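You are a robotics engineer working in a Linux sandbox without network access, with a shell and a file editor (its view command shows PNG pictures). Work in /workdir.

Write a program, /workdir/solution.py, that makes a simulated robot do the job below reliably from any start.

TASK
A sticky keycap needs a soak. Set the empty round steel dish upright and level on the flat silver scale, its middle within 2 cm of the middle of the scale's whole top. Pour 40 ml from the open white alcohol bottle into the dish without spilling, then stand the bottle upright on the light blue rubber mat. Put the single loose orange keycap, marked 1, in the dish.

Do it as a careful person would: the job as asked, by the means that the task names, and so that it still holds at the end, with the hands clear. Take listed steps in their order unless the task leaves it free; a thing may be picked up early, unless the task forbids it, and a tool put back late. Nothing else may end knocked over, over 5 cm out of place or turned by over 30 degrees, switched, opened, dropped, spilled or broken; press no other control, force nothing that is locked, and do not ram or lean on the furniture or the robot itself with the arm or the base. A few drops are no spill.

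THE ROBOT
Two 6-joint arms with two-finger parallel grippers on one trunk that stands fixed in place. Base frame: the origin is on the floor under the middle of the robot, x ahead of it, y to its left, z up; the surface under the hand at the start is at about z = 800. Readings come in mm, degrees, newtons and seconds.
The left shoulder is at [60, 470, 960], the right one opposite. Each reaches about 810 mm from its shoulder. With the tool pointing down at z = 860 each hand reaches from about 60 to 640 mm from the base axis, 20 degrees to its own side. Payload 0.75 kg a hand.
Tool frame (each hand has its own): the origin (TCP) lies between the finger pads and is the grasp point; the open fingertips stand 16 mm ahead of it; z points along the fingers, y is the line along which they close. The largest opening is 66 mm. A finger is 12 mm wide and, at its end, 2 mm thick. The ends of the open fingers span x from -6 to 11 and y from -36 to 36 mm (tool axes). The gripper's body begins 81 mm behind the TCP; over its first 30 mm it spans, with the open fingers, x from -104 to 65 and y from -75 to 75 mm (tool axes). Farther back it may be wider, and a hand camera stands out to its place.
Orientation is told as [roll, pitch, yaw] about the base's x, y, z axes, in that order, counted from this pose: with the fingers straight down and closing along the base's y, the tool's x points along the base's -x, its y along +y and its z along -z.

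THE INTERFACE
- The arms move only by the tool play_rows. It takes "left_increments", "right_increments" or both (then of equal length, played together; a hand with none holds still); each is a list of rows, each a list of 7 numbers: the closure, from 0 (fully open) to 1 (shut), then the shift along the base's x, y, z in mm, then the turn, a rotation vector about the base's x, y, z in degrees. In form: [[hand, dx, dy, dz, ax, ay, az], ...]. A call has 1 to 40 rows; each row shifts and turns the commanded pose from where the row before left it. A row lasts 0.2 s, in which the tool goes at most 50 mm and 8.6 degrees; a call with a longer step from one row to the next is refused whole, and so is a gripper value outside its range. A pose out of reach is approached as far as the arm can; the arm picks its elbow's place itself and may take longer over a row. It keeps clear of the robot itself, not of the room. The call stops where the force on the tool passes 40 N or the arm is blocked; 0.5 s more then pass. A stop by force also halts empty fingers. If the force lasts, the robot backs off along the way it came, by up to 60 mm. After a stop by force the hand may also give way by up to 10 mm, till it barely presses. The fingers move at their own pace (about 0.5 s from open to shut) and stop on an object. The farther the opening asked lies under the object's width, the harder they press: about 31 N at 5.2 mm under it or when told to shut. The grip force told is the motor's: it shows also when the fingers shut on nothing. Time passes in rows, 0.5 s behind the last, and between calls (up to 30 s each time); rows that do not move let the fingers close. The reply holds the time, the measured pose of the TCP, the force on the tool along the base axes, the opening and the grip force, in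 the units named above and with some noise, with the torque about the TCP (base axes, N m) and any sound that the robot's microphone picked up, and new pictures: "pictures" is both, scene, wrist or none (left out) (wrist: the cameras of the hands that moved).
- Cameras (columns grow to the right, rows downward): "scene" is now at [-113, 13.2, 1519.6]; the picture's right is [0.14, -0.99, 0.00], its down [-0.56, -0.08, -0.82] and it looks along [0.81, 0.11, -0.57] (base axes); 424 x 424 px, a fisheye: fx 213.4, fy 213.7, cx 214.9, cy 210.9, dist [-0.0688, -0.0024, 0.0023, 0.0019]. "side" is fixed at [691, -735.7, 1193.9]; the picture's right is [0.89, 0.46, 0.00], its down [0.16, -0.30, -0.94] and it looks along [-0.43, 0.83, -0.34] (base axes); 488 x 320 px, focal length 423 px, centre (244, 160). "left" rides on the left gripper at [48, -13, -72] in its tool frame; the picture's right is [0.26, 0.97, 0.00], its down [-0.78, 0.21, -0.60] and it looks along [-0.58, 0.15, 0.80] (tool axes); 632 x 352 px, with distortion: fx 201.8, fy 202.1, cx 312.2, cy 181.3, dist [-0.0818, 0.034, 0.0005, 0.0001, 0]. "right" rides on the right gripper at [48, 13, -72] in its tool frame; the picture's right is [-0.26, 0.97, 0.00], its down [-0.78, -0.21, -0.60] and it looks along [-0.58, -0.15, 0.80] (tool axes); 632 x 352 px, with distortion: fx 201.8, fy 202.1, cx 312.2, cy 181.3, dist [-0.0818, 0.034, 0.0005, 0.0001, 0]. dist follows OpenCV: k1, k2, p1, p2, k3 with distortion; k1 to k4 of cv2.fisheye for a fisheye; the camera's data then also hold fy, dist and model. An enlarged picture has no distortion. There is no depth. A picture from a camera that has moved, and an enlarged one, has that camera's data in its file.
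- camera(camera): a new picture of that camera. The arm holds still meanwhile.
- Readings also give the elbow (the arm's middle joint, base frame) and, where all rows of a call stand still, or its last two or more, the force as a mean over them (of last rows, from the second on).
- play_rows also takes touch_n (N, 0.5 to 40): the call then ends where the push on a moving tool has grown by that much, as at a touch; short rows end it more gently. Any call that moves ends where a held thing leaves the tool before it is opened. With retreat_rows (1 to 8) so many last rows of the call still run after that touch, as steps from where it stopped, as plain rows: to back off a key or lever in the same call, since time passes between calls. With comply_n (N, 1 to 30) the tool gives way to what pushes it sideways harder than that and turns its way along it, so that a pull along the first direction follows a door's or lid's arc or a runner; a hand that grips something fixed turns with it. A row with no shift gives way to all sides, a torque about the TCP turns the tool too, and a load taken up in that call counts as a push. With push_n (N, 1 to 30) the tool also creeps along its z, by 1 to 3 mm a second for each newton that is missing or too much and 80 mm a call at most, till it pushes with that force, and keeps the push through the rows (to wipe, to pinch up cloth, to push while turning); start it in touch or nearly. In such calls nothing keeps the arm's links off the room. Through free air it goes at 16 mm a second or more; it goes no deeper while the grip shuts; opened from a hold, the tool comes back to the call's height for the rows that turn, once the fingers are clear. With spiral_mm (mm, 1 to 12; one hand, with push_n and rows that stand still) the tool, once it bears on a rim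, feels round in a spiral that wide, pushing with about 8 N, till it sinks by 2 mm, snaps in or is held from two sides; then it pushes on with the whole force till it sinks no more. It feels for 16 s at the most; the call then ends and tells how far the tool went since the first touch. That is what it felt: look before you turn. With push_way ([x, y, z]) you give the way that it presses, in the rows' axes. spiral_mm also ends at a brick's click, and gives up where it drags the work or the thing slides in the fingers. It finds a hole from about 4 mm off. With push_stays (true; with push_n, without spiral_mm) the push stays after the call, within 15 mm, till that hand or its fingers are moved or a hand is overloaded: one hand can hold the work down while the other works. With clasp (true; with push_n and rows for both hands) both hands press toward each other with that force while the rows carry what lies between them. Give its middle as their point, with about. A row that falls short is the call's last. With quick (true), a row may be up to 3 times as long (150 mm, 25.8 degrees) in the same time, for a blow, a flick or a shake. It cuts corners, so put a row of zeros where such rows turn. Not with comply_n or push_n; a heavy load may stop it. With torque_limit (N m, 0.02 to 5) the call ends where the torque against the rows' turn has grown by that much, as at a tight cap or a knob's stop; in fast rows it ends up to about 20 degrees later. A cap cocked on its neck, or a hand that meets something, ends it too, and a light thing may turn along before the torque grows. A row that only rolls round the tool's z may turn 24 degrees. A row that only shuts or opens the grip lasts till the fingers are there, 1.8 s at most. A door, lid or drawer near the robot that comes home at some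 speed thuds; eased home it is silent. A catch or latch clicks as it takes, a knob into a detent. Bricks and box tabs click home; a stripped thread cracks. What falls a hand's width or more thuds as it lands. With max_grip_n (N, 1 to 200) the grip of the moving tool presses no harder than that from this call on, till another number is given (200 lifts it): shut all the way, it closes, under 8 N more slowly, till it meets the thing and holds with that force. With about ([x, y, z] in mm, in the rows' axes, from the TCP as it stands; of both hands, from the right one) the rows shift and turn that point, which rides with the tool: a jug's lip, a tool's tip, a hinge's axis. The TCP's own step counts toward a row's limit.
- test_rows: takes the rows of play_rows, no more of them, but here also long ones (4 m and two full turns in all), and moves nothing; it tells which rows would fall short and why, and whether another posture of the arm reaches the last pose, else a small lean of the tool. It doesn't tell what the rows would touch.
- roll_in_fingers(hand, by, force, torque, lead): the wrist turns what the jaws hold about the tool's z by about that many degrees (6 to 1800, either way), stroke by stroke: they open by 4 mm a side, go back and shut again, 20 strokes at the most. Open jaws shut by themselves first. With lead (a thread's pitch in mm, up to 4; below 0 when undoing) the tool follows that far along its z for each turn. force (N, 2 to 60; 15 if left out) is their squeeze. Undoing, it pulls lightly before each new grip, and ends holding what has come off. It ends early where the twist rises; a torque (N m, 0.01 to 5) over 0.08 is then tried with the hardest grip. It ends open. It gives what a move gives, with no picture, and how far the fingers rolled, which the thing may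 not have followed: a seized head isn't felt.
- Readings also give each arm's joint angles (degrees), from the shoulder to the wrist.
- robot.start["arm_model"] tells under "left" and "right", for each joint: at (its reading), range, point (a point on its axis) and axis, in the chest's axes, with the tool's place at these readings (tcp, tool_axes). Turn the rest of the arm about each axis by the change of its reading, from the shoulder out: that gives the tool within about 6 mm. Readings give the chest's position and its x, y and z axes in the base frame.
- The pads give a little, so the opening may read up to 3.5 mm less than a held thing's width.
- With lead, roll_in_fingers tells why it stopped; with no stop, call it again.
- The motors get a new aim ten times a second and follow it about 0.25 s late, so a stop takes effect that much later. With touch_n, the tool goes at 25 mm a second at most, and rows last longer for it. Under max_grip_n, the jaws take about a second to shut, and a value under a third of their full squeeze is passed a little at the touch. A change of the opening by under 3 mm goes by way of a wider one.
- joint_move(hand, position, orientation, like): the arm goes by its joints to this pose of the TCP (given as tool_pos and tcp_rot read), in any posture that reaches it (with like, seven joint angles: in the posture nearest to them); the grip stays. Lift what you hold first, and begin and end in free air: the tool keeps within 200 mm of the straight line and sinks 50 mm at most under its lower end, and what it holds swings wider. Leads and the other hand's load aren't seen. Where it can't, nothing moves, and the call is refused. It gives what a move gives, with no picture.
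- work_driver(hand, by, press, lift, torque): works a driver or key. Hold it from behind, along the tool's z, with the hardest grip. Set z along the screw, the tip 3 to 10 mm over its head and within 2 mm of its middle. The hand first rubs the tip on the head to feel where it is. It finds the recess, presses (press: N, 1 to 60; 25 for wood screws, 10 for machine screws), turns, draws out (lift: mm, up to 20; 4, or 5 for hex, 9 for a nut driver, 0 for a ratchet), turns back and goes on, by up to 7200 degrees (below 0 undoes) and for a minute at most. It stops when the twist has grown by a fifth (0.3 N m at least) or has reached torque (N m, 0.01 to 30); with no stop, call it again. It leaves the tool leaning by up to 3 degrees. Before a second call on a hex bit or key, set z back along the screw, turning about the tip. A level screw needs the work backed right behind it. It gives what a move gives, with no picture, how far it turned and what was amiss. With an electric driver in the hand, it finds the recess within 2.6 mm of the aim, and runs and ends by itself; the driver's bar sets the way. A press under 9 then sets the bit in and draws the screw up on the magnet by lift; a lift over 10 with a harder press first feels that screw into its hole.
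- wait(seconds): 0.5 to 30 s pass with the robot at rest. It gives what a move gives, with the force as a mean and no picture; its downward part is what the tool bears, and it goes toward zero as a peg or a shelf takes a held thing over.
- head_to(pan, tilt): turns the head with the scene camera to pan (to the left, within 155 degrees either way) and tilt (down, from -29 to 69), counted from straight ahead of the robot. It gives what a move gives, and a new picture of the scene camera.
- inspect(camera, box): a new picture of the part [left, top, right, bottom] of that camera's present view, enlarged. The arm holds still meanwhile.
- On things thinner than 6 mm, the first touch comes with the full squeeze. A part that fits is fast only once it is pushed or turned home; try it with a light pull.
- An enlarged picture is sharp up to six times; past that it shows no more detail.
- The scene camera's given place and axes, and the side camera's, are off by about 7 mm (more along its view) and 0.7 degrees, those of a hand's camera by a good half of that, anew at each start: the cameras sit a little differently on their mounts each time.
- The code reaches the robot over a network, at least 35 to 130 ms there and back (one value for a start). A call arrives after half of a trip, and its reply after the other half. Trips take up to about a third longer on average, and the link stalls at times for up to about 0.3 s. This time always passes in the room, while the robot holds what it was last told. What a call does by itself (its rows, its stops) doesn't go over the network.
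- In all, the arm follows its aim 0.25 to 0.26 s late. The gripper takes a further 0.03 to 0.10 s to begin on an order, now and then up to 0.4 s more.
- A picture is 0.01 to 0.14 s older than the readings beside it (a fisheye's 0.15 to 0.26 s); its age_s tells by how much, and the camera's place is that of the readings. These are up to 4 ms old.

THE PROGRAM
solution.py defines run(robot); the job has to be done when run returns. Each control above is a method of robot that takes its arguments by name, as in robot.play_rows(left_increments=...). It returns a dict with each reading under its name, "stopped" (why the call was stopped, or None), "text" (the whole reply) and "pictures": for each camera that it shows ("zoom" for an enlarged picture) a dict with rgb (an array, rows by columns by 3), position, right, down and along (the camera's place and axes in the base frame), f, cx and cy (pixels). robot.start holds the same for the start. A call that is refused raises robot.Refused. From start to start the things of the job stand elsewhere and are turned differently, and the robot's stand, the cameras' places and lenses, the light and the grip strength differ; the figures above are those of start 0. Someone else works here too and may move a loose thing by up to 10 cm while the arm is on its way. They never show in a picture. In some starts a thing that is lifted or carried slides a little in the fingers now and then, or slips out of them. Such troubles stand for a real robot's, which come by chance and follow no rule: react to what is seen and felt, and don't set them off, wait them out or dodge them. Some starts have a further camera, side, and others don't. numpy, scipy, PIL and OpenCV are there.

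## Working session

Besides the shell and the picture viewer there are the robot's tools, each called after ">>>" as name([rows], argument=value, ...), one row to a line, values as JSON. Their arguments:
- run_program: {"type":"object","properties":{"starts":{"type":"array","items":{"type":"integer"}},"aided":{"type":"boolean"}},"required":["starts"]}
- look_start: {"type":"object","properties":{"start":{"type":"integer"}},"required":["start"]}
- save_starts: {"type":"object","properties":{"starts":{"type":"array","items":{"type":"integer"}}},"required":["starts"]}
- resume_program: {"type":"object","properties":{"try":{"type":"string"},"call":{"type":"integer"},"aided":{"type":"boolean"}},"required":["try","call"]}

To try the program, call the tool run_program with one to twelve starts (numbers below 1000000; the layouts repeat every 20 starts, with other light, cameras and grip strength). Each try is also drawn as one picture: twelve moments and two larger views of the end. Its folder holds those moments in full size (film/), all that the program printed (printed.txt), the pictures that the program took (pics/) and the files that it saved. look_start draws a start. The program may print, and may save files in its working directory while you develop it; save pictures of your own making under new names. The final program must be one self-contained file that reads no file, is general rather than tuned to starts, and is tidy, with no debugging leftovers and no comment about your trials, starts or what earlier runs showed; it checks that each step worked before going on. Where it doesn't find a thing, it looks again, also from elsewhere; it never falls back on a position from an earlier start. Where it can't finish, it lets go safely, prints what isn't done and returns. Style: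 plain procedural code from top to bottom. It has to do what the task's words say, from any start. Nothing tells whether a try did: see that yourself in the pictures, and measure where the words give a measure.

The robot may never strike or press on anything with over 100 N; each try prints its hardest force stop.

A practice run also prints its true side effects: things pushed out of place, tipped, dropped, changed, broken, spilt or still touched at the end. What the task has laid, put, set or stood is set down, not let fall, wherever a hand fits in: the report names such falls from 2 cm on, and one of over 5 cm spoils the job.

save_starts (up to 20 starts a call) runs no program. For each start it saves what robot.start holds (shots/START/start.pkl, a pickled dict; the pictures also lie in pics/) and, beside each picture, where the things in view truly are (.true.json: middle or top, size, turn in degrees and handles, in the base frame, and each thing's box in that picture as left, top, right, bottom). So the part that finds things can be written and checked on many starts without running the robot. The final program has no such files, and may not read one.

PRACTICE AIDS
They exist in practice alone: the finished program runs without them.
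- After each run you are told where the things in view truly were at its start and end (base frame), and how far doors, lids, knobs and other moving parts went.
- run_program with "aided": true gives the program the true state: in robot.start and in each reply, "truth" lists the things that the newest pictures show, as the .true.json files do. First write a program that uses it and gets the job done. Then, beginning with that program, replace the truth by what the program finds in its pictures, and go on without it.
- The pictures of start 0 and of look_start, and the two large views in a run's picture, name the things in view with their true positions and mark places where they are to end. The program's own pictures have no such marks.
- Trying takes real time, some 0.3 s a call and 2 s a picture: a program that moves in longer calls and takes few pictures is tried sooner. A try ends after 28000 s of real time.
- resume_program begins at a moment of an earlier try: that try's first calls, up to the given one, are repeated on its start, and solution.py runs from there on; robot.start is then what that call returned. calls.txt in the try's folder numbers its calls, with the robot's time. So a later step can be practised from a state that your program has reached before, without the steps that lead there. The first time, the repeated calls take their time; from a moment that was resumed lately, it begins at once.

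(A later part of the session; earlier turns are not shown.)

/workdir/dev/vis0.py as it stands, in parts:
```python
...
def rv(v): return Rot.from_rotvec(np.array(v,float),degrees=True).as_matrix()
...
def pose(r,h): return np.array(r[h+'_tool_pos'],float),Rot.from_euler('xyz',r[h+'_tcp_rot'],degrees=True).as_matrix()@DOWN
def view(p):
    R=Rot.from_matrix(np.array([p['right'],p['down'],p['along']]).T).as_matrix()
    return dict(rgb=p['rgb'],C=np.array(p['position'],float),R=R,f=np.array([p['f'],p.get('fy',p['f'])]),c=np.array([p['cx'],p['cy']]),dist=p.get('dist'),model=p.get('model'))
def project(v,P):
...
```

>>> run_program(starts=[22,24,25,27,28,29,30,31,33,34,36,39], aided=true)

```text
start 22: the program ran to its end; ended at 16 s after 23 calls; force stops 0; side effects: none; picture: runs/006_start22/film.png
truly, at the start (base frame, mm): rinsing dish middle [253.0, 344.0, 815.0], turned 19.0 degrees; parts scale pan top [368.0, 70.0, 818.0], turned -90.0 degrees; alcohol bottle middle [268.0, -244.0, 864.0], turned 173.0 degrees; silicone mat middle [590.0, 0.0, 801.0], turned -89.0 degrees; number keycap middle [330.0, -200.0, 804.0], turned -90.0 degrees; dish top [253.0, 344.0, 804.0], turned 19.0 degrees; parts scale tare button middle [264.0, 15.0, 819.0], slid to -0.0 (shut 0.0, open 2.0); parts scale middle [350.0, 70.0, 809.0], turned -90.0 degrees; board brush middle [515.0, -50.0, 807.0], turned -84.0 degrees; green row board middle [590.0, 70.0, 805.0], turned -87.0 degrees; pair of tweezers middle [600.0, -212.0, 804.0], turned -6.0 degrees; leg middle [592.0, -217.0, 804.0], turned to -0.0 degrees (shut 0.0, open 4.0); solder wire dispenser middle [728.0, 30.0, 807.0], turned 82.0 degrees
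truly, at the end (base frame, mm): rinsing dish middle [253.0, 344.0, 815.0], turned 19.0 degrees; parts scale pan top [368.0, 70.0, 818.0], turned -90.0 degrees; alcohol bottle middle [268.0, -244.0, 864.0], turned 173.0 degrees; silicone mat middle [590.0, 0.0, 801.0], turned -89.0 degrees; number keycap middle [330.0, -200.0, 804.0], turned -90.0 degrees; dish top [253.0, 344.0, 804.0], turned 19.0 degrees; parts scale middle [350.0, 70.0, 809.0], turned -90.0 degrees; wrapped left keyboard case middle [594.0, -414.0, 827.0], turned -90.0 degrees; leg middle [592.0, -217.0, 804.0], turned to -0.0 degrees (shut 0.0, open 4.0); pair of tweezers middle [600.0, -212.0, 804.0], turned -6.0 degrees; lid middle [630.0, 440.0, 808.0], turned -90.0 degrees; wrapped right keyboard case middle [588.0, -546.0, 828.0], turned -90.0 degrees; board brush middle [515.0, -50.0, 807.0], turned -84.0 degrees; iron lead middle [677.0, 282.0, 807.0]; green row board middle [590.0, 70.0, 805.0], turned -87.0 degrees
truly, parts that move: parts scale tare button slides from 0 (shut) to 2 (open) mm: -0 at the start, -0 to -0 on the way, -0 at the end; leg turns from 0 (shut) to 4 (open) degrees: -0 at the start, -0 to -0 on the way, -0 at the end

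start 24: the program ran to its end; ended at 15 s after 23 calls; force stops 0; side effects: none; picture: runs/006_start24/film.png
truly, at the start (base frame, mm): rinsing dish middle [441.0, 299.0, 815.0], turned -179.0 degrees; parts scale pan top [368.0, 70.0, 818.0], turned -90.0 degrees; alcohol bottle middle [265.0, -223.0, 864.0], turned 150.0 degrees; silicone mat middle [590.0, 0.0, 801.0], turned -89.0 degrees; number keycap middle [330.0, -200.0, 804.0], turned -90.0 degrees; dish top [441.0, 299.0, 804.0], turned -179.0 degrees; parts scale middle [350.0, 70.0, 809.0], turned -90.0 degrees; parts scale tare button middle [264.0, 15.0, 819.0], slid to -0.0 (shut 0.0, open 2.0); board brush middle [515.0, -50.0, 807.0], turned -84.0 degrees; green row board middle [590.0, 70.0, 805.0], turned -87.0 degrees; pair of tweezers middle [600.0, -212.0, 804.0], turned -6.0 degrees; leg middle [592.0, -217.0, 804.0], turned to -0.0 degrees (shut 0.0, open 4.0); iron lead middle [677.0, 282.0, 807.0]; lid middle [630.0, 440.0, 808.0], turned -90.0 degrees
truly, at the end (base frame, mm): rinsing dish middle [475.0, 230.0, 815.0], turned 178.0 degrees; parts scale pan top [368.0, 70.0, 818.0], turned -90.0 degrees; alcohol bottle middle [265.0, -223.0, 864.0], turned 150.0 degrees; silicone mat middle [590.0, 0.0, 801.0], turned -89.0 degrees; number keycap middle [330.0, -200.0, 804.0], turned -90.0 degrees; dish top [475.0, 230.0, 804.0], turned 178.0 degrees; iron lead middle [677.0, 282.0, 807.0]; lid middle [630.0, 440.0, 808.0], turned -90.0 degrees; parts scale middle [350.0, 70.0, 809.0], turned -90.0 degrees; green row board middle [590.0, 70.0, 805.0], turned -87.0 degrees; lid middle [720.0, 440.0, 845.0], turned -90.0 degrees; flux jar middle [720.0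, 440.0, 824.0], turned -90.0 degrees; board brush middle [515.0, -50.0, 807.0], turned -84.0 degrees; wrapped left keyboard case middle [594.0, -414.0, 827.0], turned -90.0 degrees; leg middle [592.0, -217.0, 804.0], turned to -0.0 degrees (shut 0.0, open 4.0); pair of tweezers middle [600.0, -212.0, 804.0], turned -6.0 degrees
truly, parts that move: parts scale tare button slides from 0 (shut) to 2 (open) mm: -0 at the start, -0 to -0 on the way, -0 at the end; leg turns from 0 (shut) to 4 (open) degrees: -0 at the start, -0 to -0 on the way, -0 at the end; solder spool turns from 0 (shut) to 360 (open) degrees: 0 at the start, 0 to 0 on the way, 0 at the end

start 25: the program ran to its end; ended at 15 s after 23 calls; force stops 0; side effects: none; picture: runs/006_start25/film.png
truly, at the start (base frame, mm): rinsing dish middle [290.0, 281.0, 815.0], turned -146.0 degrees; parts scale pan top [368.0, 70.0, 818.0], turned -90.0 degrees; alcohol bottle middle [266.0, -208.0, 864.0], turned -15.0 degrees; silicone mat middle [590.0, 0.0, 801.0], turned -89.0 degrees; number keycap middle [330.0, -200.0, 804.0], turned -90.0 degrees; dish top [290.0, 281.0, 804.0], turned -146.0 degrees; parts scale tare button middle [264.0, 15.0, 819.0], slid to -0.0 (shut 0.0, open 2.0); parts scale middle [350.0, 70.0, 809.0], turned -90.0 degrees; board brush middle [515.0, -50.0, 807.0], turned -84.0 degrees; pair of tweezers middle [600.0, -212.0, 804.0], turned -6.0 degrees; leg middle [592.0, -217.0, 804.0], turned to -0.0 degrees (shut 0.0, open 4.0); green row board middle [590.0, 70.0, 805.0], turned -87.0 degrees
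truly, at the end (base frame, mm): rinsing dish middle [290.0, 281.0, 815.0], turned -146.0 degrees; parts scale pan top [368.0, 70.0, 818.0], turned -90.0 degrees; alcohol bottle middle [266.0, -208.0, 864.0], turned -15.0 degrees; silicone mat middle [590.0, 0.0, 801.0], turned -89.0 degrees; number keycap middle [330.0, -200.0, 804.0], turned -90.0 degrees; dish top [290.0, 281.0, 804.0], turned -146.0 degrees; parts scale middle [350.0, 70.0, 809.0], turned -90.0 degrees; parts scale tare button middle [264.0, 15.0, 819.0], slid to -0.0 (shut 0.0, open 2.0); wrapped left keyboard case middle [594.0, -414.0, 827.0], turned -90.0 degrees; leg middle [592.0, -217.0, 804.0], turned to -0.0 degrees (shut 0.0, open 4.0); green row board middle [590.0, 70.0, 805.0], turned -87.0 degrees; pair of tweezers middle [600.0, -212.0, 804.0], turned -6.0 degrees; lid middle [630.0, 440.0, 808.0], turned -90.0 degrees; iron lead middle [677.0, 282.0, 807.0]; wrapped right keyboard case middle [588.0, -546.0, 828.0], turned -90.0 degrees; board brush middle [515.0, -50.0, 807.0], turned -84.0 degrees
truly, parts that move: parts scale tare button slides from 0 (shut) to 2 (open) mm: -0 at the start, -0 to -0 on the way, -0 at the end; leg turns from 0 (shut) to 4 (open) degrees: -0 at the start, -0 to -0 on the way, -0 at the end

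start 27: the program ran to its end; ended at 16 s after 23 calls; force stops 0; side effects: none; picture: runs/006_start27/film.png
truly, at the start (base frame, mm): rinsing dish middle [340.0, 260.0, 815.0], turned -166.0 degrees; parts scale pan top [368.0, 20.0, 818.0], turned -90.0 degrees; alcohol bottle middle [264.0, -168.0, 864.0], turned -115.0 degrees; silicone mat middle [590.0, -50.0, 801.0], turned -89.0 degrees; number keycap middle [330.0, -250.0, 804.0], turned -90.0 degrees; dish top [340.0, 260.0, 804.0], turned -166.0 degrees; parts scale tare button middle [264.0, -35.0, 819.0], slid to -0.0 (shut 0.0, open 2.0); parts scale middle [350.0, 20.0, 809.0], turned -90.0 degrees; board brush middle [515.0, -100.0, 807.0], turned -84.0 degrees; green row board middle [590.0, 20.0, 805.0], turned -87.0 degrees; pair of tweezers middle [600.0, -262.0, 804.0], turned -6.0 degrees; leg middle [592.0, -267.0, 804.0], turned to -0.0 degrees (shut 0.0, open 4.0)
truly, at the end (base frame, mm): rinsing dish middle [340.0, 260.0, 815.0], turned -166.0 degrees; parts scale pan top [368.0, 20.0, 818.0], turned -90.0 degrees; alcohol bottle middle [264.0, -168.0, 864.0], turned -115.0 degrees; silicone mat middle [590.0, -50.0, 801.0], turned -89.0 degrees; number keycap middle [330.0, -250.0, 804.0], turned -90.0 degrees; dish top [340.0, 260.0, 804.0], turned -166.0 degrees; parts scale middle [350.0, 20.0, 809.0], turned -90.0 degrees; parts scale tare button middle [264.0, -35.0, 819.0], slid to -0.0 (shut 0.0, open 2.0); lid middle [630.0, 390.0, 808.0], turned -90.0 degrees; iron lead middle [677.0, 232.0, 807.0]; leg middle [592.0, -267.0, 804.0], turned to -0.0 degrees (shut 0.0, open 4.0); green row board middle [590.0, 20.0, 805.0], turned -87.0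 degrees; pair of tweezers middle [600.0, -262.0, 804.0], turned -6.0 degrees; wrapped left keyboard case middle [594.0, -464.0, 827.0], turned -90.0 degrees; board brush middle [515.0, -100.0, 807.0], turned -84.0 degrees; lid middle [720.0, 390.0, 845.0], turned -90.0 degrees
truly, parts that move: parts scale tare button slides from 0 (shut) to 2 (open) mm: -0 at the start, -0 to -0 on the way, -0 at the end; leg turns from 0 (shut) to 4 (open) degrees: -0 at the start, -0 to -0 on the way, -0 at the end

start 28: the program ran to its end; ended at 16 s after 23 calls; force stops 0; side effects: none; picture: runs/006_start28/film.png
truly, at the start (base frame, mm): rinsing dish middle [435.0, 409.0, 815.0], turned 39.0 degrees; parts scale pan top [368.0, 120.0, 818.0], turned -90.0 degrees; alcohol bottle middle [442.0, -128.0, 864.0], turned -7.0 degrees; silicone mat middle [590.0, 50.0, 801.0], turned -89.0 degrees; number keycap middle [330.0, -150.0, 804.0], turned -90.0 degrees; dish top [435.0, 409.0, 804.0], turned 39.0 degrees; parts scale tare button middle [264.0, 65.0, 819.0], slid to -0.0 (shut 0.0, open 2.0); parts scale middle [350.0, 120.0, 809.0], turned -90.0 degrees; lid middle [630.0, 490.0, 808.0], turned -90.0 degrees; iron lead middle [677.0, 332.0, 807.0]; board brush middle [515.0, 0.0, 807.0], turned -84.0 degrees; lid middle [720.0, 490.0, 845.0], turned -90.0 degrees; green row board middle [590.0, 120.0, 805.0], turned -87.0 degrees; flux jar middle [720.0, 490.0, 824.0], turned -90.0 degrees; pair of tweezers middle [600.0, -163.0, 804.0], turned -6.0 degrees; leg middle [592.0, -167.0, 804.0], turned to -0.0 degrees (shut 0.0, open 4.0)
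truly, at the end (base frame, mm): rinsing dish middle [435.0, 409.0, 815.0], turned 39.0 degrees; parts scale pan top [368.0, 120.0, 818.0], turned -90.0 degrees; alcohol bottle middle [442.0, -128.0, 864.0], turned -7.0 degrees; silicone mat middle [590.0, 50.0, 801.0], turned -89.0 degrees; number keycap middle [330.0, -150.0, 804.0], turned -90.0 degrees; dish top [435.0, 409.0, 804.0], turned 39.0 degrees; lid middle [630.0, 490.0, 808.0], turned -90.0 degrees; iron lead middle [677.0, 332.0, 807.0]; lid middle [720.0, 490.0, 845.0], turned -90.0 degrees; flux jar middle [720.0, 490.0, 824.0], turned -90.0 degrees; parts scale middle [350.0, 120.0, 809.0], turned -90.0 degrees; green row board middle [590.0, 120.0, 805.0], turned -87.0 degrees; wrapped left keyboard case middle [594.0, -364.0, 827.0], turned -90.0 degrees; wrapped right keyboard case middle [588.0, -497.0, 828.0], turned -90.0 degrees; leg middle [592.0, -167.0, 804.0], turned to -0.0 degrees (shut 0.0, open 4.0); pair of tweezers middle [600.0, -163.0, 804.0], turned -6.0 degrees
truly, parts that move: parts scale tare button slides from 0 (shut) to 2 (open) mm: -0 at the start, -0 to -0 on the way, -0 at the end; leg turns from 0 (shut) to 4 (open) degrees: -0 at the start, -0 to -0 on the way, -0 at the end; soldering station dial turns from 0 (shut) to 180 (open) degrees: 0 at the start, 0 to 0 on the way, 0 at the end; solder spool turns from 0 (shut) to 360 (open) degrees: 0 at the start, 0 to 0 on the way, 0 at the end

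start 29: the program ran to its end; ended at 16 s after 23 calls; force stops 0; side effects: none; picture: runs/006_start29/film.png
truly, at the start (base frame, mm): rinsing dish middle [359.0, 293.0, 815.0], turned -25.0 degrees; parts scale pan top [368.0, 20.0, 818.0], turned -90.0 degrees; alcohol bottle middle [248.0, -237.0, 864.0], turned 178.0 degrees; silicone mat middle [590.0, -50.0, 801.0], turned -89.0 degrees; number keycap middle [330.0, -250.0, 804.0], turned -90.0 degrees; dish top [359.0, 293.0, 804.0], turned -25.0 degrees; parts scale middle [350.0, 20.0, 809.0], turned -90.0 degrees; parts scale tare button middle [264.0, -35.0, 819.0], slid to -0.0 (shut 0.0, open 2.0); board brush middle [515.0, -100.0, 807.0], turned -84.0 degrees; green row board middle [590.0, 20.0, 805.0], turned -87.0 degrees; iron lead middle [677.0, 232.0, 807.0]; pair of tweezers middle [600.0, -262.0, 804.0], turned -6.0 degrees; leg middle [592.0, -267.0, 804.0], turned to -0.0 degrees (shut 0.0, open 4.0)
truly, at the end (base frame, mm): rinsing dish middle [359.0, 293.0, 815.0], turned -25.0 degrees; parts scale pan top [368.0, 20.0, 818.0], turned -90.0 degrees; alcohol bottle middle [248.0, -237.0, 864.0], turned 178.0 degrees; silicone mat middle [590.0, -50.0, 801.0], turned -89.0 degrees; number keycap middle [330.0, -250.0, 804.0], turned -90.0 degrees; dish top [359.0, 293.0, 804.0], turned -25.0 degrees; parts scale middle [350.0, 20.0, 809.0], turned -90.0 degrees; lid middle [630.0, 390.0, 808.0], turned -90.0 degrees; iron lead middle [677.0, 232.0, 807.0]; leg middle [592.0, -267.0, 804.0], turned to -0.0 degrees (shut 0.0, open 4.0); pair of tweezers middle [600.0, -262.0, 804.0], turned -6.0 degrees; green row board middle [590.0, 20.0, 805.0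], turned -87.0 degrees; wrapped left keyboard case middle [594.0, -464.0, 827.0], turned -90.0 degrees; board brush middle [515.0, -100.0, 807.0], turned -84.0 degrees; wrapped right keyboard case middle [588.0, -596.0, 828.0], turned -90.0 degrees
truly, parts that move: parts scale tare button slides from 0 (shut) to 2 (open) mm: -0 at the start, -0 to -0 on the way, -0 at the end; leg turns from 0 (shut) to 4 (open) degrees: -0 at the start, -0 to -0 on the way, -0 at the end

start 30: the program ran to its end; ended at 16 s after 23 calls; force stops 0; side effects: none; picture: runs/006_start30/film.png
truly, at the start (base frame, mm): rinsing dish middle [282.0, 368.0, 815.0], turned -96.0 degrees; parts scale pan top [368.0, 70.0, 818.0], turned -90.0 degrees; alcohol bottle middle [240.0, -73.0, 864.0], turned 52.0 degrees; silicone mat middle [590.0, 0.0, 801.0], turned -89.0 degrees; number keycap middle [330.0, -200.0, 804.0], turned -90.0 degrees; dish top [282.0, 368.0, 804.0], turned -96.0 degrees; parts scale tare button middle [264.0, 15.0, 819.0], slid to -0.0 (shut 0.0, open 2.0); parts scale middle [350.0, 70.0, 809.0], turned -90.0 degrees; board brush middle [515.0, -50.0, 807.0], turned -84.0 degrees; green row board middle [590.0, 70.0, 805.0], turned -87.0 degrees; pair of tweezers middle [600.0, -213.0, 804.0], turned -6.0 degrees; leg middle [592.0, -217.0, 804.0], turned to -0.0 degrees (shut 0.0, open 4.0); solder wire dispenser middle [728.0, 30.0, 807.0], turned 82.0 degrees
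truly, at the end (base frame, mm): rinsing dish middle [282.0, 368.0, 815.0], turned -96.0 degrees; parts scale pan top [368.0, 70.0, 818.0], turned -90.0 degrees; alcohol bottle middle [240.0, -73.0, 864.0], turned 52.0 degrees; silicone mat middle [590.0, 0.0, 801.0], turned -89.0 degrees; number keycap middle [330.0, -200.0, 804.0], turned -90.0 degrees; dish top [282.0, 368.0, 804.0], turned -96.0 degrees; parts scale middle [350.0, 70.0, 809.0], turned -90.0 degrees; lid middle [630.0, 440.0, 808.0], turned -90.0 degrees; wrapped left keyboard case middle [594.0, -414.0, 827.0], turned -90.0 degrees; leg middle [592.0, -217.0, 804.0], turned to -0.0 degrees (shut 0.0, open 4.0); pair of tweezers middle [600.0, -213.0, 804.0], turned -6.0 degrees; wrapped right keyboard case middle [588.0, -547.0, 828.0], turned -90.0 degrees; iron lead middle [677.0, 282.0, 807.0]; board brush middle [515.0, -50.0, 807.0], turned -84.0 degrees; green row board middle [590.0, 70.0, 805.0], turned -87.0 degrees; lid middle [720.0, 440.0, 845.0], turned -90.0 degrees
truly, parts that move: parts scale tare button slides from 0 (shut) to 2 (open) mm: -0 at the start, -0 to -0 on the way, -0 at the end; leg turns from 0 (shut) to 4 (open) degrees: -0 at the start, -0 to -0 on the way, -0 at the end

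start 31: the program ran to its end; ended at 15 s after 23 calls; force stops 0; side effects: none; picture: runs/006_start31/film.png
truly, at the start (base frame, mm): rinsing dish middle [256.0, 267.0, 815.0], turned 69.0 degrees; parts scale pan top [368.0, 70.0, 818.0], turned -90.0 degrees; alcohol bottle middle [327.0, -253.0, 864.0], turned 97.0 degrees; silicone mat middle [590.0, 0.0, 801.0], turned -89.0 degrees; number keycap middle [330.0, -200.0, 804.0], turned -90.0 degrees; dish top [256.0, 267.0, 804.0], turned 69.0 degrees; parts scale tare button middle [264.0, 15.0, 819.0], slid to -0.0 (shut 0.0, open 2.0); parts scale middle [350.0, 70.0, 809.0], turned -90.0 degrees; board brush middle [515.0, -50.0, 807.0], turned -84.0 degrees; green row board middle [590.0, 70.0, 805.0], turned -87.0 degrees; pair of tweezers middle [600.0, -213.0, 804.0], turned -6.0 degrees; leg middle [592.0, -217.0, 804.0], turned to -0.0 degrees (shut 0.0, open 4.0)
truly, at the end (base frame, mm): rinsing dish middle [256.0, 267.0, 815.0], turned 69.0 degrees; parts scale pan top [368.0, 70.0, 818.0], turned -90.0 degrees; alcohol bottle middle [327.0, -253.0, 864.0], turned 97.0 degrees; silicone mat middle [590.0, 0.0, 801.0], turned -89.0 degrees; number keycap middle [330.0, -200.0, 804.0], turned -90.0 degrees; dish top [256.0, 267.0, 804.0], turned 69.0 degrees; parts scale middle [350.0, 70.0, 809.0], turned -90.0 degrees; parts scale tare button middle [264.0, 15.0, 819.0], slid to -0.0 (shut 0.0, open 2.0); wrapped left keyboard case middle [594.0, -414.0, 827.0], turned -90.0 degrees; leg middle [592.0, -217.0, 804.0], turned to -0.0 degrees (shut 0.0, open 4.0); pair of tweezers middle [600.0, -213.0, 804.0], turned -6.0 degrees; green row board middle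 [590.0, 70.0, 805.0], turned -87.0 degrees; wrapped right keyboard case middle [588.0, -547.0, 828.0], turned -90.0 degrees; lid middle [630.0, 440.0, 808.0], turned -90.0 degrees; board brush middle [515.0, -50.0, 807.0], turned -84.0 degrees; iron lead middle [677.0, 282.0, 807.0]
truly, parts that move: parts scale tare button slides from 0 (shut) to 2 (open) mm: -0 at the start, -0 to -0 on the way, -0 at the end; leg turns from 0 (shut) to 4 (open) degrees: -0 at the start, -0 to -0 on the way, -0 at the end

start 33: the program ran to its end; ended at 14 s after 23 calls; force stops 0; side effects: none; picture: runs/006_start33/film.png
truly, at the start (base frame, mm): rinsing dish middle [379.0, 323.0, 815.0], turned -83.0 degrees; parts scale pan top [368.0, 70.0, 818.0], turned -90.0 degrees; alcohol bottle middle [421.0, -86.0, 864.0], turned 31.0 degrees; silicone mat middle [590.0, 0.0, 801.0], turned -89.0 degrees; number keycap middle [330.0, -200.0, 804.0], turned -90.0 degrees; dish top [379.0, 323.0, 804.0], turned -83.0 degrees; parts scale tare button middle [264.0, 15.0, 819.0], slid to -0.0 (shut 0.0, open 2.0); parts scale middle [350.0, 70.0, 809.0], turned -90.0 degrees; board brush middle [515.0, -50.0, 807.0], turned -84.0 degrees; green row board middle [590.0, 70.0, 805.0], turned -87.0 degrees; iron lead middle [677.0, 282.0, 807.0]; lid middle [630.0, 440.0, 808.0], turned -90.0 degrees; pair of tweezers middle [600.0, -213.0, 804.0], turned -6.0 degrees; leg middle [592.0, -217.0, 804.0], turned to -0.0 degrees (shut 0.0, open 4.0)
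truly, at the end (base frame, mm): rinsing dish middle [379.0, 323.0, 815.0], turned -83.0 degrees; parts scale pan top [368.0, 70.0, 818.0], turned -90.0 degrees; alcohol bottle middle [421.0, -86.0, 864.0], turned 31.0 degrees; silicone mat middle [590.0, 0.0, 801.0], turned -89.0 degrees; number keycap middle [330.0, -200.0, 804.0], turned -90.0 degrees; dish top [379.0, 323.0, 804.0], turned -83.0 degrees; parts scale middle [350.0, 70.0, 809.0], turned -90.0 degrees; lid middle [630.0, 440.0, 808.0], turned -90.0 degrees; iron lead middle [677.0, 282.0, 807.0]; green row board middle [590.0, 70.0, 805.0], turned -87.0 degrees; lid middle [720.0, 440.0, 845.0], turned -90.0 degrees; wrapped left keyboard case middle [594.0, -414.0, 827.0], turned -90.0 degrees; flux jar middle [720.0, 440.0, 824.0], turned -90.0 degrees; leg middle [592.0, -217.0, 804.0], turned to -0.0 degrees (shut 0.0, open 4.0); pair of tweezers middle [600.0, -213.0, 804.0], turned -6.0 degrees; wrapped right keyboard case middle [588.0, -547.0, 828.0], turned -90.0 degrees
truly, parts that move: parts scale tare button slides from 0 (shut) to 2 (open) mm: -0 at the start, -0 to -0 on the way, -0 at the end; leg turns from 0 (shut) to 4 (open) degrees: -0 at the start, -0 to -0 on the way, -0 at the end

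start 34: the program ran to its end; ended at 16 s after 23 calls; force stops 0; side effects: none; picture: runs/006_start34/film.png
truly, at the start (base frame, mm): rinsing dish middle [482.0, 263.0, 815.0], turned 93.0 degrees; parts scale pan top [418.0, 20.0, 818.0], turned -90.0 degrees; alcohol bottle middle [468.0, -263.0, 864.0], turned -20.0 degrees; silicone mat middle [640.0, -50.0, 801.0], turned -89.0 degrees; number keycap middle [380.0, -250.0, 804.0], turned -90.0 degrees; dish top [482.0, 263.0, 804.0], turned 93.0 degrees; parts scale middle [400.0, 20.0, 809.0], turned -90.0 degrees; parts scale tare button middle [314.0, -35.0, 819.0], slid to -0.0 (shut 0.0, open 2.0); board brush middle [565.0, -100.0, 807.0], turned -84.0 degrees; green row board middle [640.0, 20.0, 805.0], turned -87.0 degrees
truly, at the end (base frame, mm): rinsing dish middle [482.0, 263.0, 815.0], turned 93.0 degrees; parts scale pan top [418.0, 20.0, 818.0], turned -90.0 degrees; alcohol bottle middle [468.0, -263.0, 864.0], turned -20.0 degrees; silicone mat middle [640.0, -50.0, 801.0], turned -89.0 degrees; number keycap middle [380.0, -250.0, 804.0], turned -90.0 degrees; dish top [482.0, 263.0, 804.0], turned 93.0 degrees; lid middle [680.0, 390.0, 808.0], turned -90.0 degrees; iron lead middle [727.0, 232.0, 807.0]; parts scale middle [400.0, 20.0, 809.0], turned -90.0 degrees; green row board middle [640.0, 20.0, 805.0], turned -87.0 degrees; parts scale tare button middle [314.0, -35.0, 819.0], slid to -0.0 (shut 0.0, open 2.0); board brush middle [565.0, -100.0, 807.0], turned -84.0 degrees; leg middle [642.0, -267.0, 804.0], turned to -0.0 degrees (shut 0.0, open 4.0); pair of tweezers middle [650.0, -262.0, 804.0], turned -6.0 degrees; solder spool middle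 [840.0, 65.0, 840.0], turned to 0.0 degrees (shut 0.0, open 360.0); wrapped left keyboard case middle [644.0, -464.0, 827.0], turned -90.0 degrees
truly, parts that move: parts scale tare button slides from 0 (shut) to 2 (open) mm: -0 at the start, -0 to -0 on the way, -0 at the end; solder spool turns from 0 (shut) to 360 (open) degrees: 0 at the start, 0 to 0 on the way, 0 at the end; leg turns from 0 (shut) to 4 (open) degrees: -0 at the start, -0 to -0 on the way, -0 at the end

start 36: the program ran to its end; ended at 17 s after 23 calls; force stops 0; side effects: none; picture: runs/006_start36/film.png
truly, at the start (base frame, mm): rinsing dish middle [373.0, 231.0, 815.0], turned 97.0 degrees; parts scale pan top [368.0, 70.0, 818.0], turned -90.0 degrees; alcohol bottle middle [403.0, -254.0, 864.0], turned 3.0 degrees; silicone mat middle [590.0, 0.0, 801.0], turned -89.0 degrees; number keycap middle [330.0, -200.0, 804.0], turned -90.0 degrees; dish top [373.0, 231.0, 804.0], turned 97.0 degrees; parts scale tare button middle [264.0, 15.0, 819.0], slid to -0.0 (shut 0.0, open 2.0); parts scale middle [350.0, 70.0, 809.0], turned -90.0 degrees; board brush middle [515.0, -50.0, 807.0], turned -84.0 degrees; pair of tweezers middle [600.0, -212.0, 804.0], turned -6.0 degrees; leg middle [592.0, -217.0, 804.0], turned to -0.0 degrees (shut 0.0, open 4.0); green row board middle [590.0, 70.0, 805.0], turned -87.0 degrees
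truly, at the end (base frame, mm): rinsing dish middle [373.0, 231.0, 815.0], turned 97.0 degrees; parts scale pan top [368.0, 70.0, 818.0], turned -90.0 degrees; alcohol bottle middle [403.0, -254.0, 864.0], turned 3.0 degrees; silicone mat middle [590.0, 0.0, 801.0], turned -89.0 degrees; number keycap middle [330.0, -200.0, 804.0], turned -90.0 degrees; dish top [373.0, 231.0, 804.0], turned 97.0 degrees; parts scale middle [350.0, 70.0, 809.0], turned -90.0 degrees; parts scale tare button middle [264.0, 15.0, 819.0], slid to -0.0 (shut 0.0, open 2.0); green row board middle [590.0, 70.0, 805.0], turned -87.0 degrees; iron lead middle [677.0, 282.0, 807.0]; board brush middle [515.0, -50.0, 807.0], turned -84.0 degrees; lid middle [630.0, 440.0, 808.0], turned -90.0 degrees; wrapped left keyboard case middle [594.0, -414.0, 827.0], turned -90.0 degrees; leg middle [592.0, -217.0, 804.0], turned to -0.0 degrees (shut 0.0, open 4.0); pair of tweezers middle [600.0, -212.0, 804.0], turned -6.0 degrees; wrapped right keyboard case middle [588.0, -546.0, 828.0], turned -90.0 degrees
truly, parts that move: parts scale tare button slides from 0 (shut) to 2 (open) mm: -0 at the start, -0 to -0 on the way, -0 at the end; leg turns from 0 (shut) to 4 (open) degrees: -0 at the start, -0 to -0 on the way, -0 at the end; solder spool turns from 0 (shut) to 360 (open) degrees: 0 at the start, 0 to 0 on the way, 0 at the end

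start 39: the program ran to its end; ended at 15 s after 23 calls; force stops 0; side effects: none; picture: runs/006_start39/film.png
truly, at the start (base frame, mm): rinsing dish middle [472.0, 392.0, 815.0], turned -164.0 degrees; parts scale pan top [418.0, 120.0, 818.0], turned -90.0 degrees; alcohol bottle middle [291.0, -15.0, 864.0], turned -23.0 degrees; silicone mat middle [640.0, 50.0, 801.0], turned -89.0 degrees; number keycap middle [380.0, -150.0, 804.0], turned -90.0 degrees; dish top [472.0, 392.0, 804.0], turned -164.0 degrees; parts scale tare button middle [314.0, 65.0, 819.0], slid to -0.0 (shut 0.0, open 2.0); parts scale middle [400.0, 120.0, 809.0], turned -90.0 degrees; board brush middle [565.0, 0.0, 807.0], turned -84.0 degrees; pair of tweezers middle [650.0, -163.0, 804.0], turned -6.0 degrees; leg middle [642.0, -167.0, 804.0], turned to -0.0 degrees (shut 0.0, open 4.0); green row board middle [640.0, 120.0, 805.0], turned -87.0 degrees
truly, at the end (base frame, mm): rinsing dish middle [450.0, 478.0, 815.0], turned -167.0 degrees; parts scale pan top [418.0, 120.0, 818.0], turned -90.0 degrees; alcohol bottle middle [291.0, -15.0, 864.0], turned -23.0 degrees; silicone mat middle [640.0, 50.0, 801.0], turned -89.0 degrees; number keycap middle [380.0, -150.0, 804.0], turned -90.0 degrees; dish top [450.0, 478.0, 804.0], turned -167.0 degrees; lid middle [680.0, 490.0, 808.0], turned -90.0 degrees; iron lead middle [727.0, 332.0, 807.0]; parts scale middle [400.0, 120.0, 809.0], turned -90.0 degrees; lid middle [770.0, 490.0, 845.0], turned -90.0 degrees; flux jar middle [770.0, 490.0, 824.0], turned -90.0 degrees; green row board middle [640.0, 120.0, 805.0], turned -87.0 degrees; wrapped left keyboard case middle [644.0, -364.0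, 827.0], turned -90.0 degrees; board brush middle [565.0, 0.0, 807.0], turned -84.0 degrees; wrapped right keyboard case middle [638.0, -497.0, 828.0], turned -90.0 degrees; leg middle [642.0, -167.0, 804.0], turned to -0.0 degrees (shut 0.0, open 4.0)
truly, parts that move: parts scale tare button slides from 0 (shut) to 2 (open) mm: -0 at the start, -0 to -0 on the way, -0 at the end; leg turns from 0 (shut) to 4 (open) degrees: -0 at the start, -0 to -0 on the way, -0 at the end; solder spool turns from 0 (shut) to 360 (open) degrees: 0 at the start, 0 to 0 on the way, 0 at the end; soldering station dial turns from 0 (shut) to 180 (open) degrees: 0 at the start, 0 to 0 on the way, 0 at the end
```

```bash
cd /workdir
python3 - <<'E'
import cv2,glob,numpy as np,pickle
D=pickle.load(open('runs/006_start24/data.pkl','rb'))
E=pickle.load(open('runs/006_start39/data.pkl','rb'))
ims=[D['tips'][0][2]['rgb'],D['tips'][1][2]['rgb'],D['views'][2][2]['rgb'],D['views'][3][2]['rgb'],E['views'][2][2]['rgb'],E['views'][3][2]['rgb']]
print([i.shape for i in ims],{k:v for k,v in D['tips'][1][2].items() if k!='rgb'})
ims=[(255*(i/255.)**0.7).astype(np.uint8) for i in ims]
cv2.imwrite('dev/m.png',np.vstack([np.hstack(ims[j*2:j*2+2]) for j in range(3)])[...,::-1])
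E
```

```text
[(351, 632, 3), (351, 632, 3), (352, 632, 3), (352, 632, 3), (352, 632, 3), (352, 632, 3)] {'position': array([ 278.6, -320.7, 1117.4]), 'right': array([0.2569, 0.9664, 0.0121]), 'down': array([ 0.778 , -0.2141,  0.5907]), 'along': array([ 0.5735, -0.1424, -0.8067]), 'f': 570.6, 'cx': 337.6, 'cy': 282.4, 'age_s': 0.019}
```

View /workdir/dev/m.png

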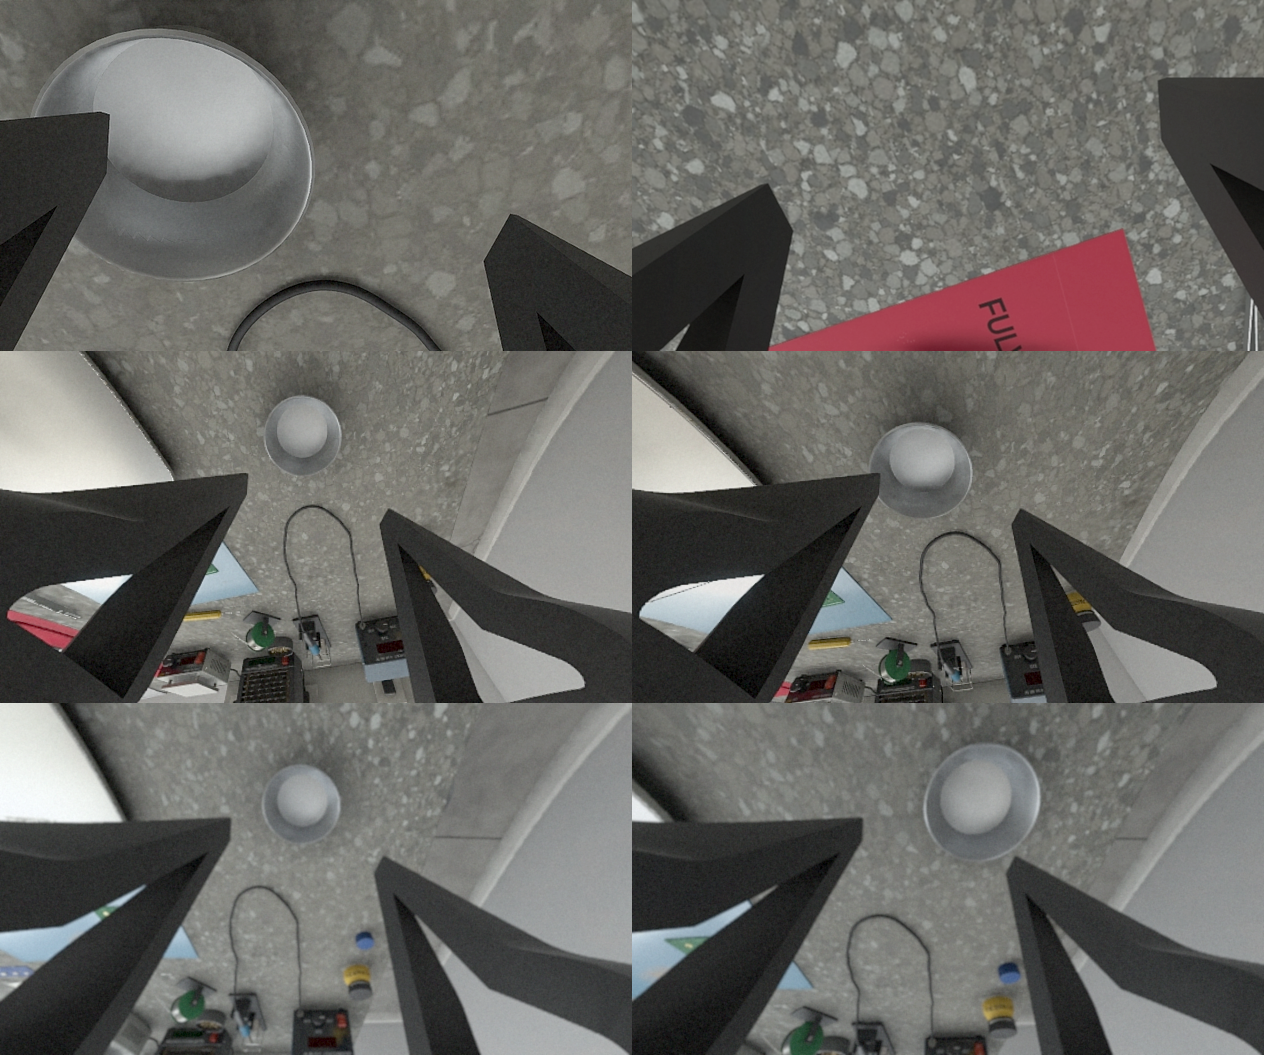

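```bash
cd /workdir; cat > dev/tipfit.py <<'E'
import sys; sys.path.insert(0,'dev')
from vis0 import *
import glob
np.set_printoptions(precision=2)
obs=[]
for f in sorted(glob.glob('runs/006*/data.pkl')):
    D=pickle.load(open(f,'rb'))
    for h,r,p in D['tips']:
        v=view(p); v['R']=None
        s=1 if h=='right' else -1
        # nominal mount from a start picture
        q,Q=pose(D['start'],h); v0=view(D['start']['pictures'][h])
        v['C']=Q.T@(v0['C']-q); v['R']=Q.T@v0['R']
        g=cv2.GaussianBlur(p['rgb'].astype(np.float32).max(2),(0,0),1.0)
        lo=np.percentile(g,8); 
        m=(g<lo*1.25+18).astype(np.uint8); m=cv2.morphologyEx(m,cv2.MORPH_OPEN,np.ones((3,3)))
        n,lab,st,_=cv2.connectedComponentsWithStats(m)
        ids=np.argsort(-st[1:,4])[:2]+1; ids=ids[np.argsort(st[ids,0])]
        C=[]
        for i,sy in zip(ids,(-1,1)):
            c=max(cv2.findContours((lab==i).astype(np.uint8),cv2.RETR_EXTERNAL,cv2.CHAIN_APPROX_NONE)[0],key=len)[:,0].astype(float)
            a=c[np.argmax(-c[:,1]*1.0-sy*c[:,0]*0.7)]
            c=c[(np.linalg.norm(c-a,axis=1)<150)&(c[:,0]>3)&(c[:,0]<628)&(c[:,1]<347)]
            C.append((sy,c[::3],a))
        obs.append((f[5:16],h,v,C))
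print(obs[0][2]['C'],obs[1][2]['C'],np.round(obs[1][2]['R'].T,4).tolist())
def poly(s,sy):
    P=np.array([[s[0]+20*s[3],s[1]+20*s[4],16-20],[s[0],s[1],16],[s[0],s[7],16],[s[2],s[7],16],[s[2]+25*s[5],s[7]+25*s[6],16-25]])
    return P*[1,sy,1]
def dist(c,L):
    d=[]
    for a,b in zip(L[:-1],L[1:]):
        t=((c-a)@(b-a)/((b-a)@(b-a))); t=np.clip(t,-5 if a is L[0] else 0,1)
        d.append(np.linalg.norm(c-a-t[:,None]*(b-a),axis=1))
    return np.min(d,0)
def ext(P):
    P=P.copy(); P[0]=P[1]+2.5*(P[0]-P[1]); P[4]=P[3]+2.5*(P[4]-P[3]); return P
def res(x):
    s=x[:8]; out=[[(s[7]-33)*30]]
    for k,(n,h,v,C) in enumerate(obs):
        t=x[8+6*k:14+6*k]; w=dict(v,C=v['C']+t[:3],R=rv(t[3:])@v['R'])
        for sy,c,a in C: out.append(dist(c,project(w,ext(poly(s,sy)))))
        out+= [t[:3]/2.5,t[3:]/0.25]
    return np.concatenate(out)
s0=np.array([6,35,-6,0.25,0.3,-0.2,0,33.])
x=np.r_[s0,np.zeros(6*len(obs))]
for k,(n,h,v,C) in enumerate(obs):
    x[8+6*k:11+6*k]=least_squares(lambda t:np.concatenate([project(dict(v,C=v['C']+t),[6,sy*33,16])-a for sy,c,a in C]),np.zeros(3)).x
sol=least_squares(res,x,loss='soft_l1',max_nfev=25); x=sol.x
print('shape',x[:8],'med',np.median(np.abs(sol.fun)))
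T=x[8:].reshape(-1,6)
for k,(n,h,v,C) in enumerate(obs): print(n,h,T[k],[round(float(np.median(dist(c,project(dict(v,C=v['C']+T[k,:3],R=rv(T[k,3:])@v['R']),ext(poly(x[:8],sy)))))),2) for sy,c,a in C])
print('mean',T.mean(0),T.std(0))
E
timeout 550 python3 dev/tipfit.py
```

```text
[ 46.71 -11.96 -73.58] [ 48.59  13.29 -73.33] [[-0.2564, 0.9666, 0.0001], [-0.776, -0.2058, -0.5962], [-0.5763, -0.1529, 0.8028]]
shape [ 9.1  34.36 -0.67  0.2   0.44 -0.33  0.08 33.01] med 0.3249098139025161
006_start22 left [ 2.31 -2.37 -4.19  0.09  0.21 -0.05] [0.27, 0.28]
006_start22 right [-1.61 -0.92  1.94 -0.96 -0.35  0.04] [0.71, 0.29]
006_start24 left [-3.33 -1.35  5.72  0.35 -0.14  0.08] [0.53, 0.28]
006_start24 right [-5.1  -0.47  0.09 -0.33 -0.    0.37] [0.26, 0.3]
006_start25 left [ 1.65  0.84  2.27 -0.14  0.    0.05] [0.26, 0.22]
006_start25 right [ 1.26 -3.36  3.84  0.18  0.02 -0.12] [0.29, 0.28]
006_start27 left [-1.66  1.12  3.75  0.03 -0.18 -0.35] [0.23, 0.24]
006_start27 right [ 0.31  1.29  0.47  0.05 -0.04 -0.1 ] [0.33, 0.29]
006_start28 left [ 8.   -1.05 -7.83  0.12 -0.16 -0.24] [0.26, 0.25]
006_start28 right [-1.16 -0.35 -1.4   0.35  0.37 -0.14] [0.31, 0.3]
006_start29 left [ 2.83 -4.41  8.43  0.09  0.29  0.2 ] [0.28, 0.23]
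006_start29 right [ 1.6  -2.83 -2.26 -0.15 -0.09 -0.43] [0.49, 0.27]
006_start30 left [-8.21 -2.06  3.98  0.09 -0.04  0.04] [0.25, 0.29]
006_start30 right [ 1.48 -1.36  5.72  0.13 -0.04  0.16] [0.25, 0.4]
006_start31 left [-3.71 -1.38  4.03  0.15 -0.05 -0.44] [0.24, 0.25]
006_start31 right [ 2.69  2.83  0.85 -0.34 -0.24  0.21] [0.3, 0.33]
006_start33 left [-0.31  0.42  5.02  0.26 -0.22 -0.27] [0.25, 0.23]
006_start33 right [-7.22  5.55  8.1  -0.01 -0.18 -0.61] [0.69, 1.72]
006_start34 left [ 1.76  0.83  1.3  -0.17  0.16  0.04] [0.28, 0.25]
006_start34 right [ 4.96 -5.21 -9.67 -2.38  0.93 -0.19] [0.34, 13.65]
006_start36 left [ 3.85 -3.27 -4.59 -1.31  0.47 -1.96] [5.82, 0.41]
006_start36 right [-0.65 -6.61  7.31  0.16  0.3  -0.01] [0.34, 0.79]
006_start39 left [-5.7   2.98 10.22 -0.17 -0.03 -0.1 ] [0.36, 0.24]
006_start39 right [-0.96 -0.68 -3.94 -0.03  0.33  0.16] [0.25, 0.26]
mean [-0.29 -0.91  1.63 -0.16  0.05 -0.15] [3.79 2.67 5.04 0.59 0.28 0.44]
```

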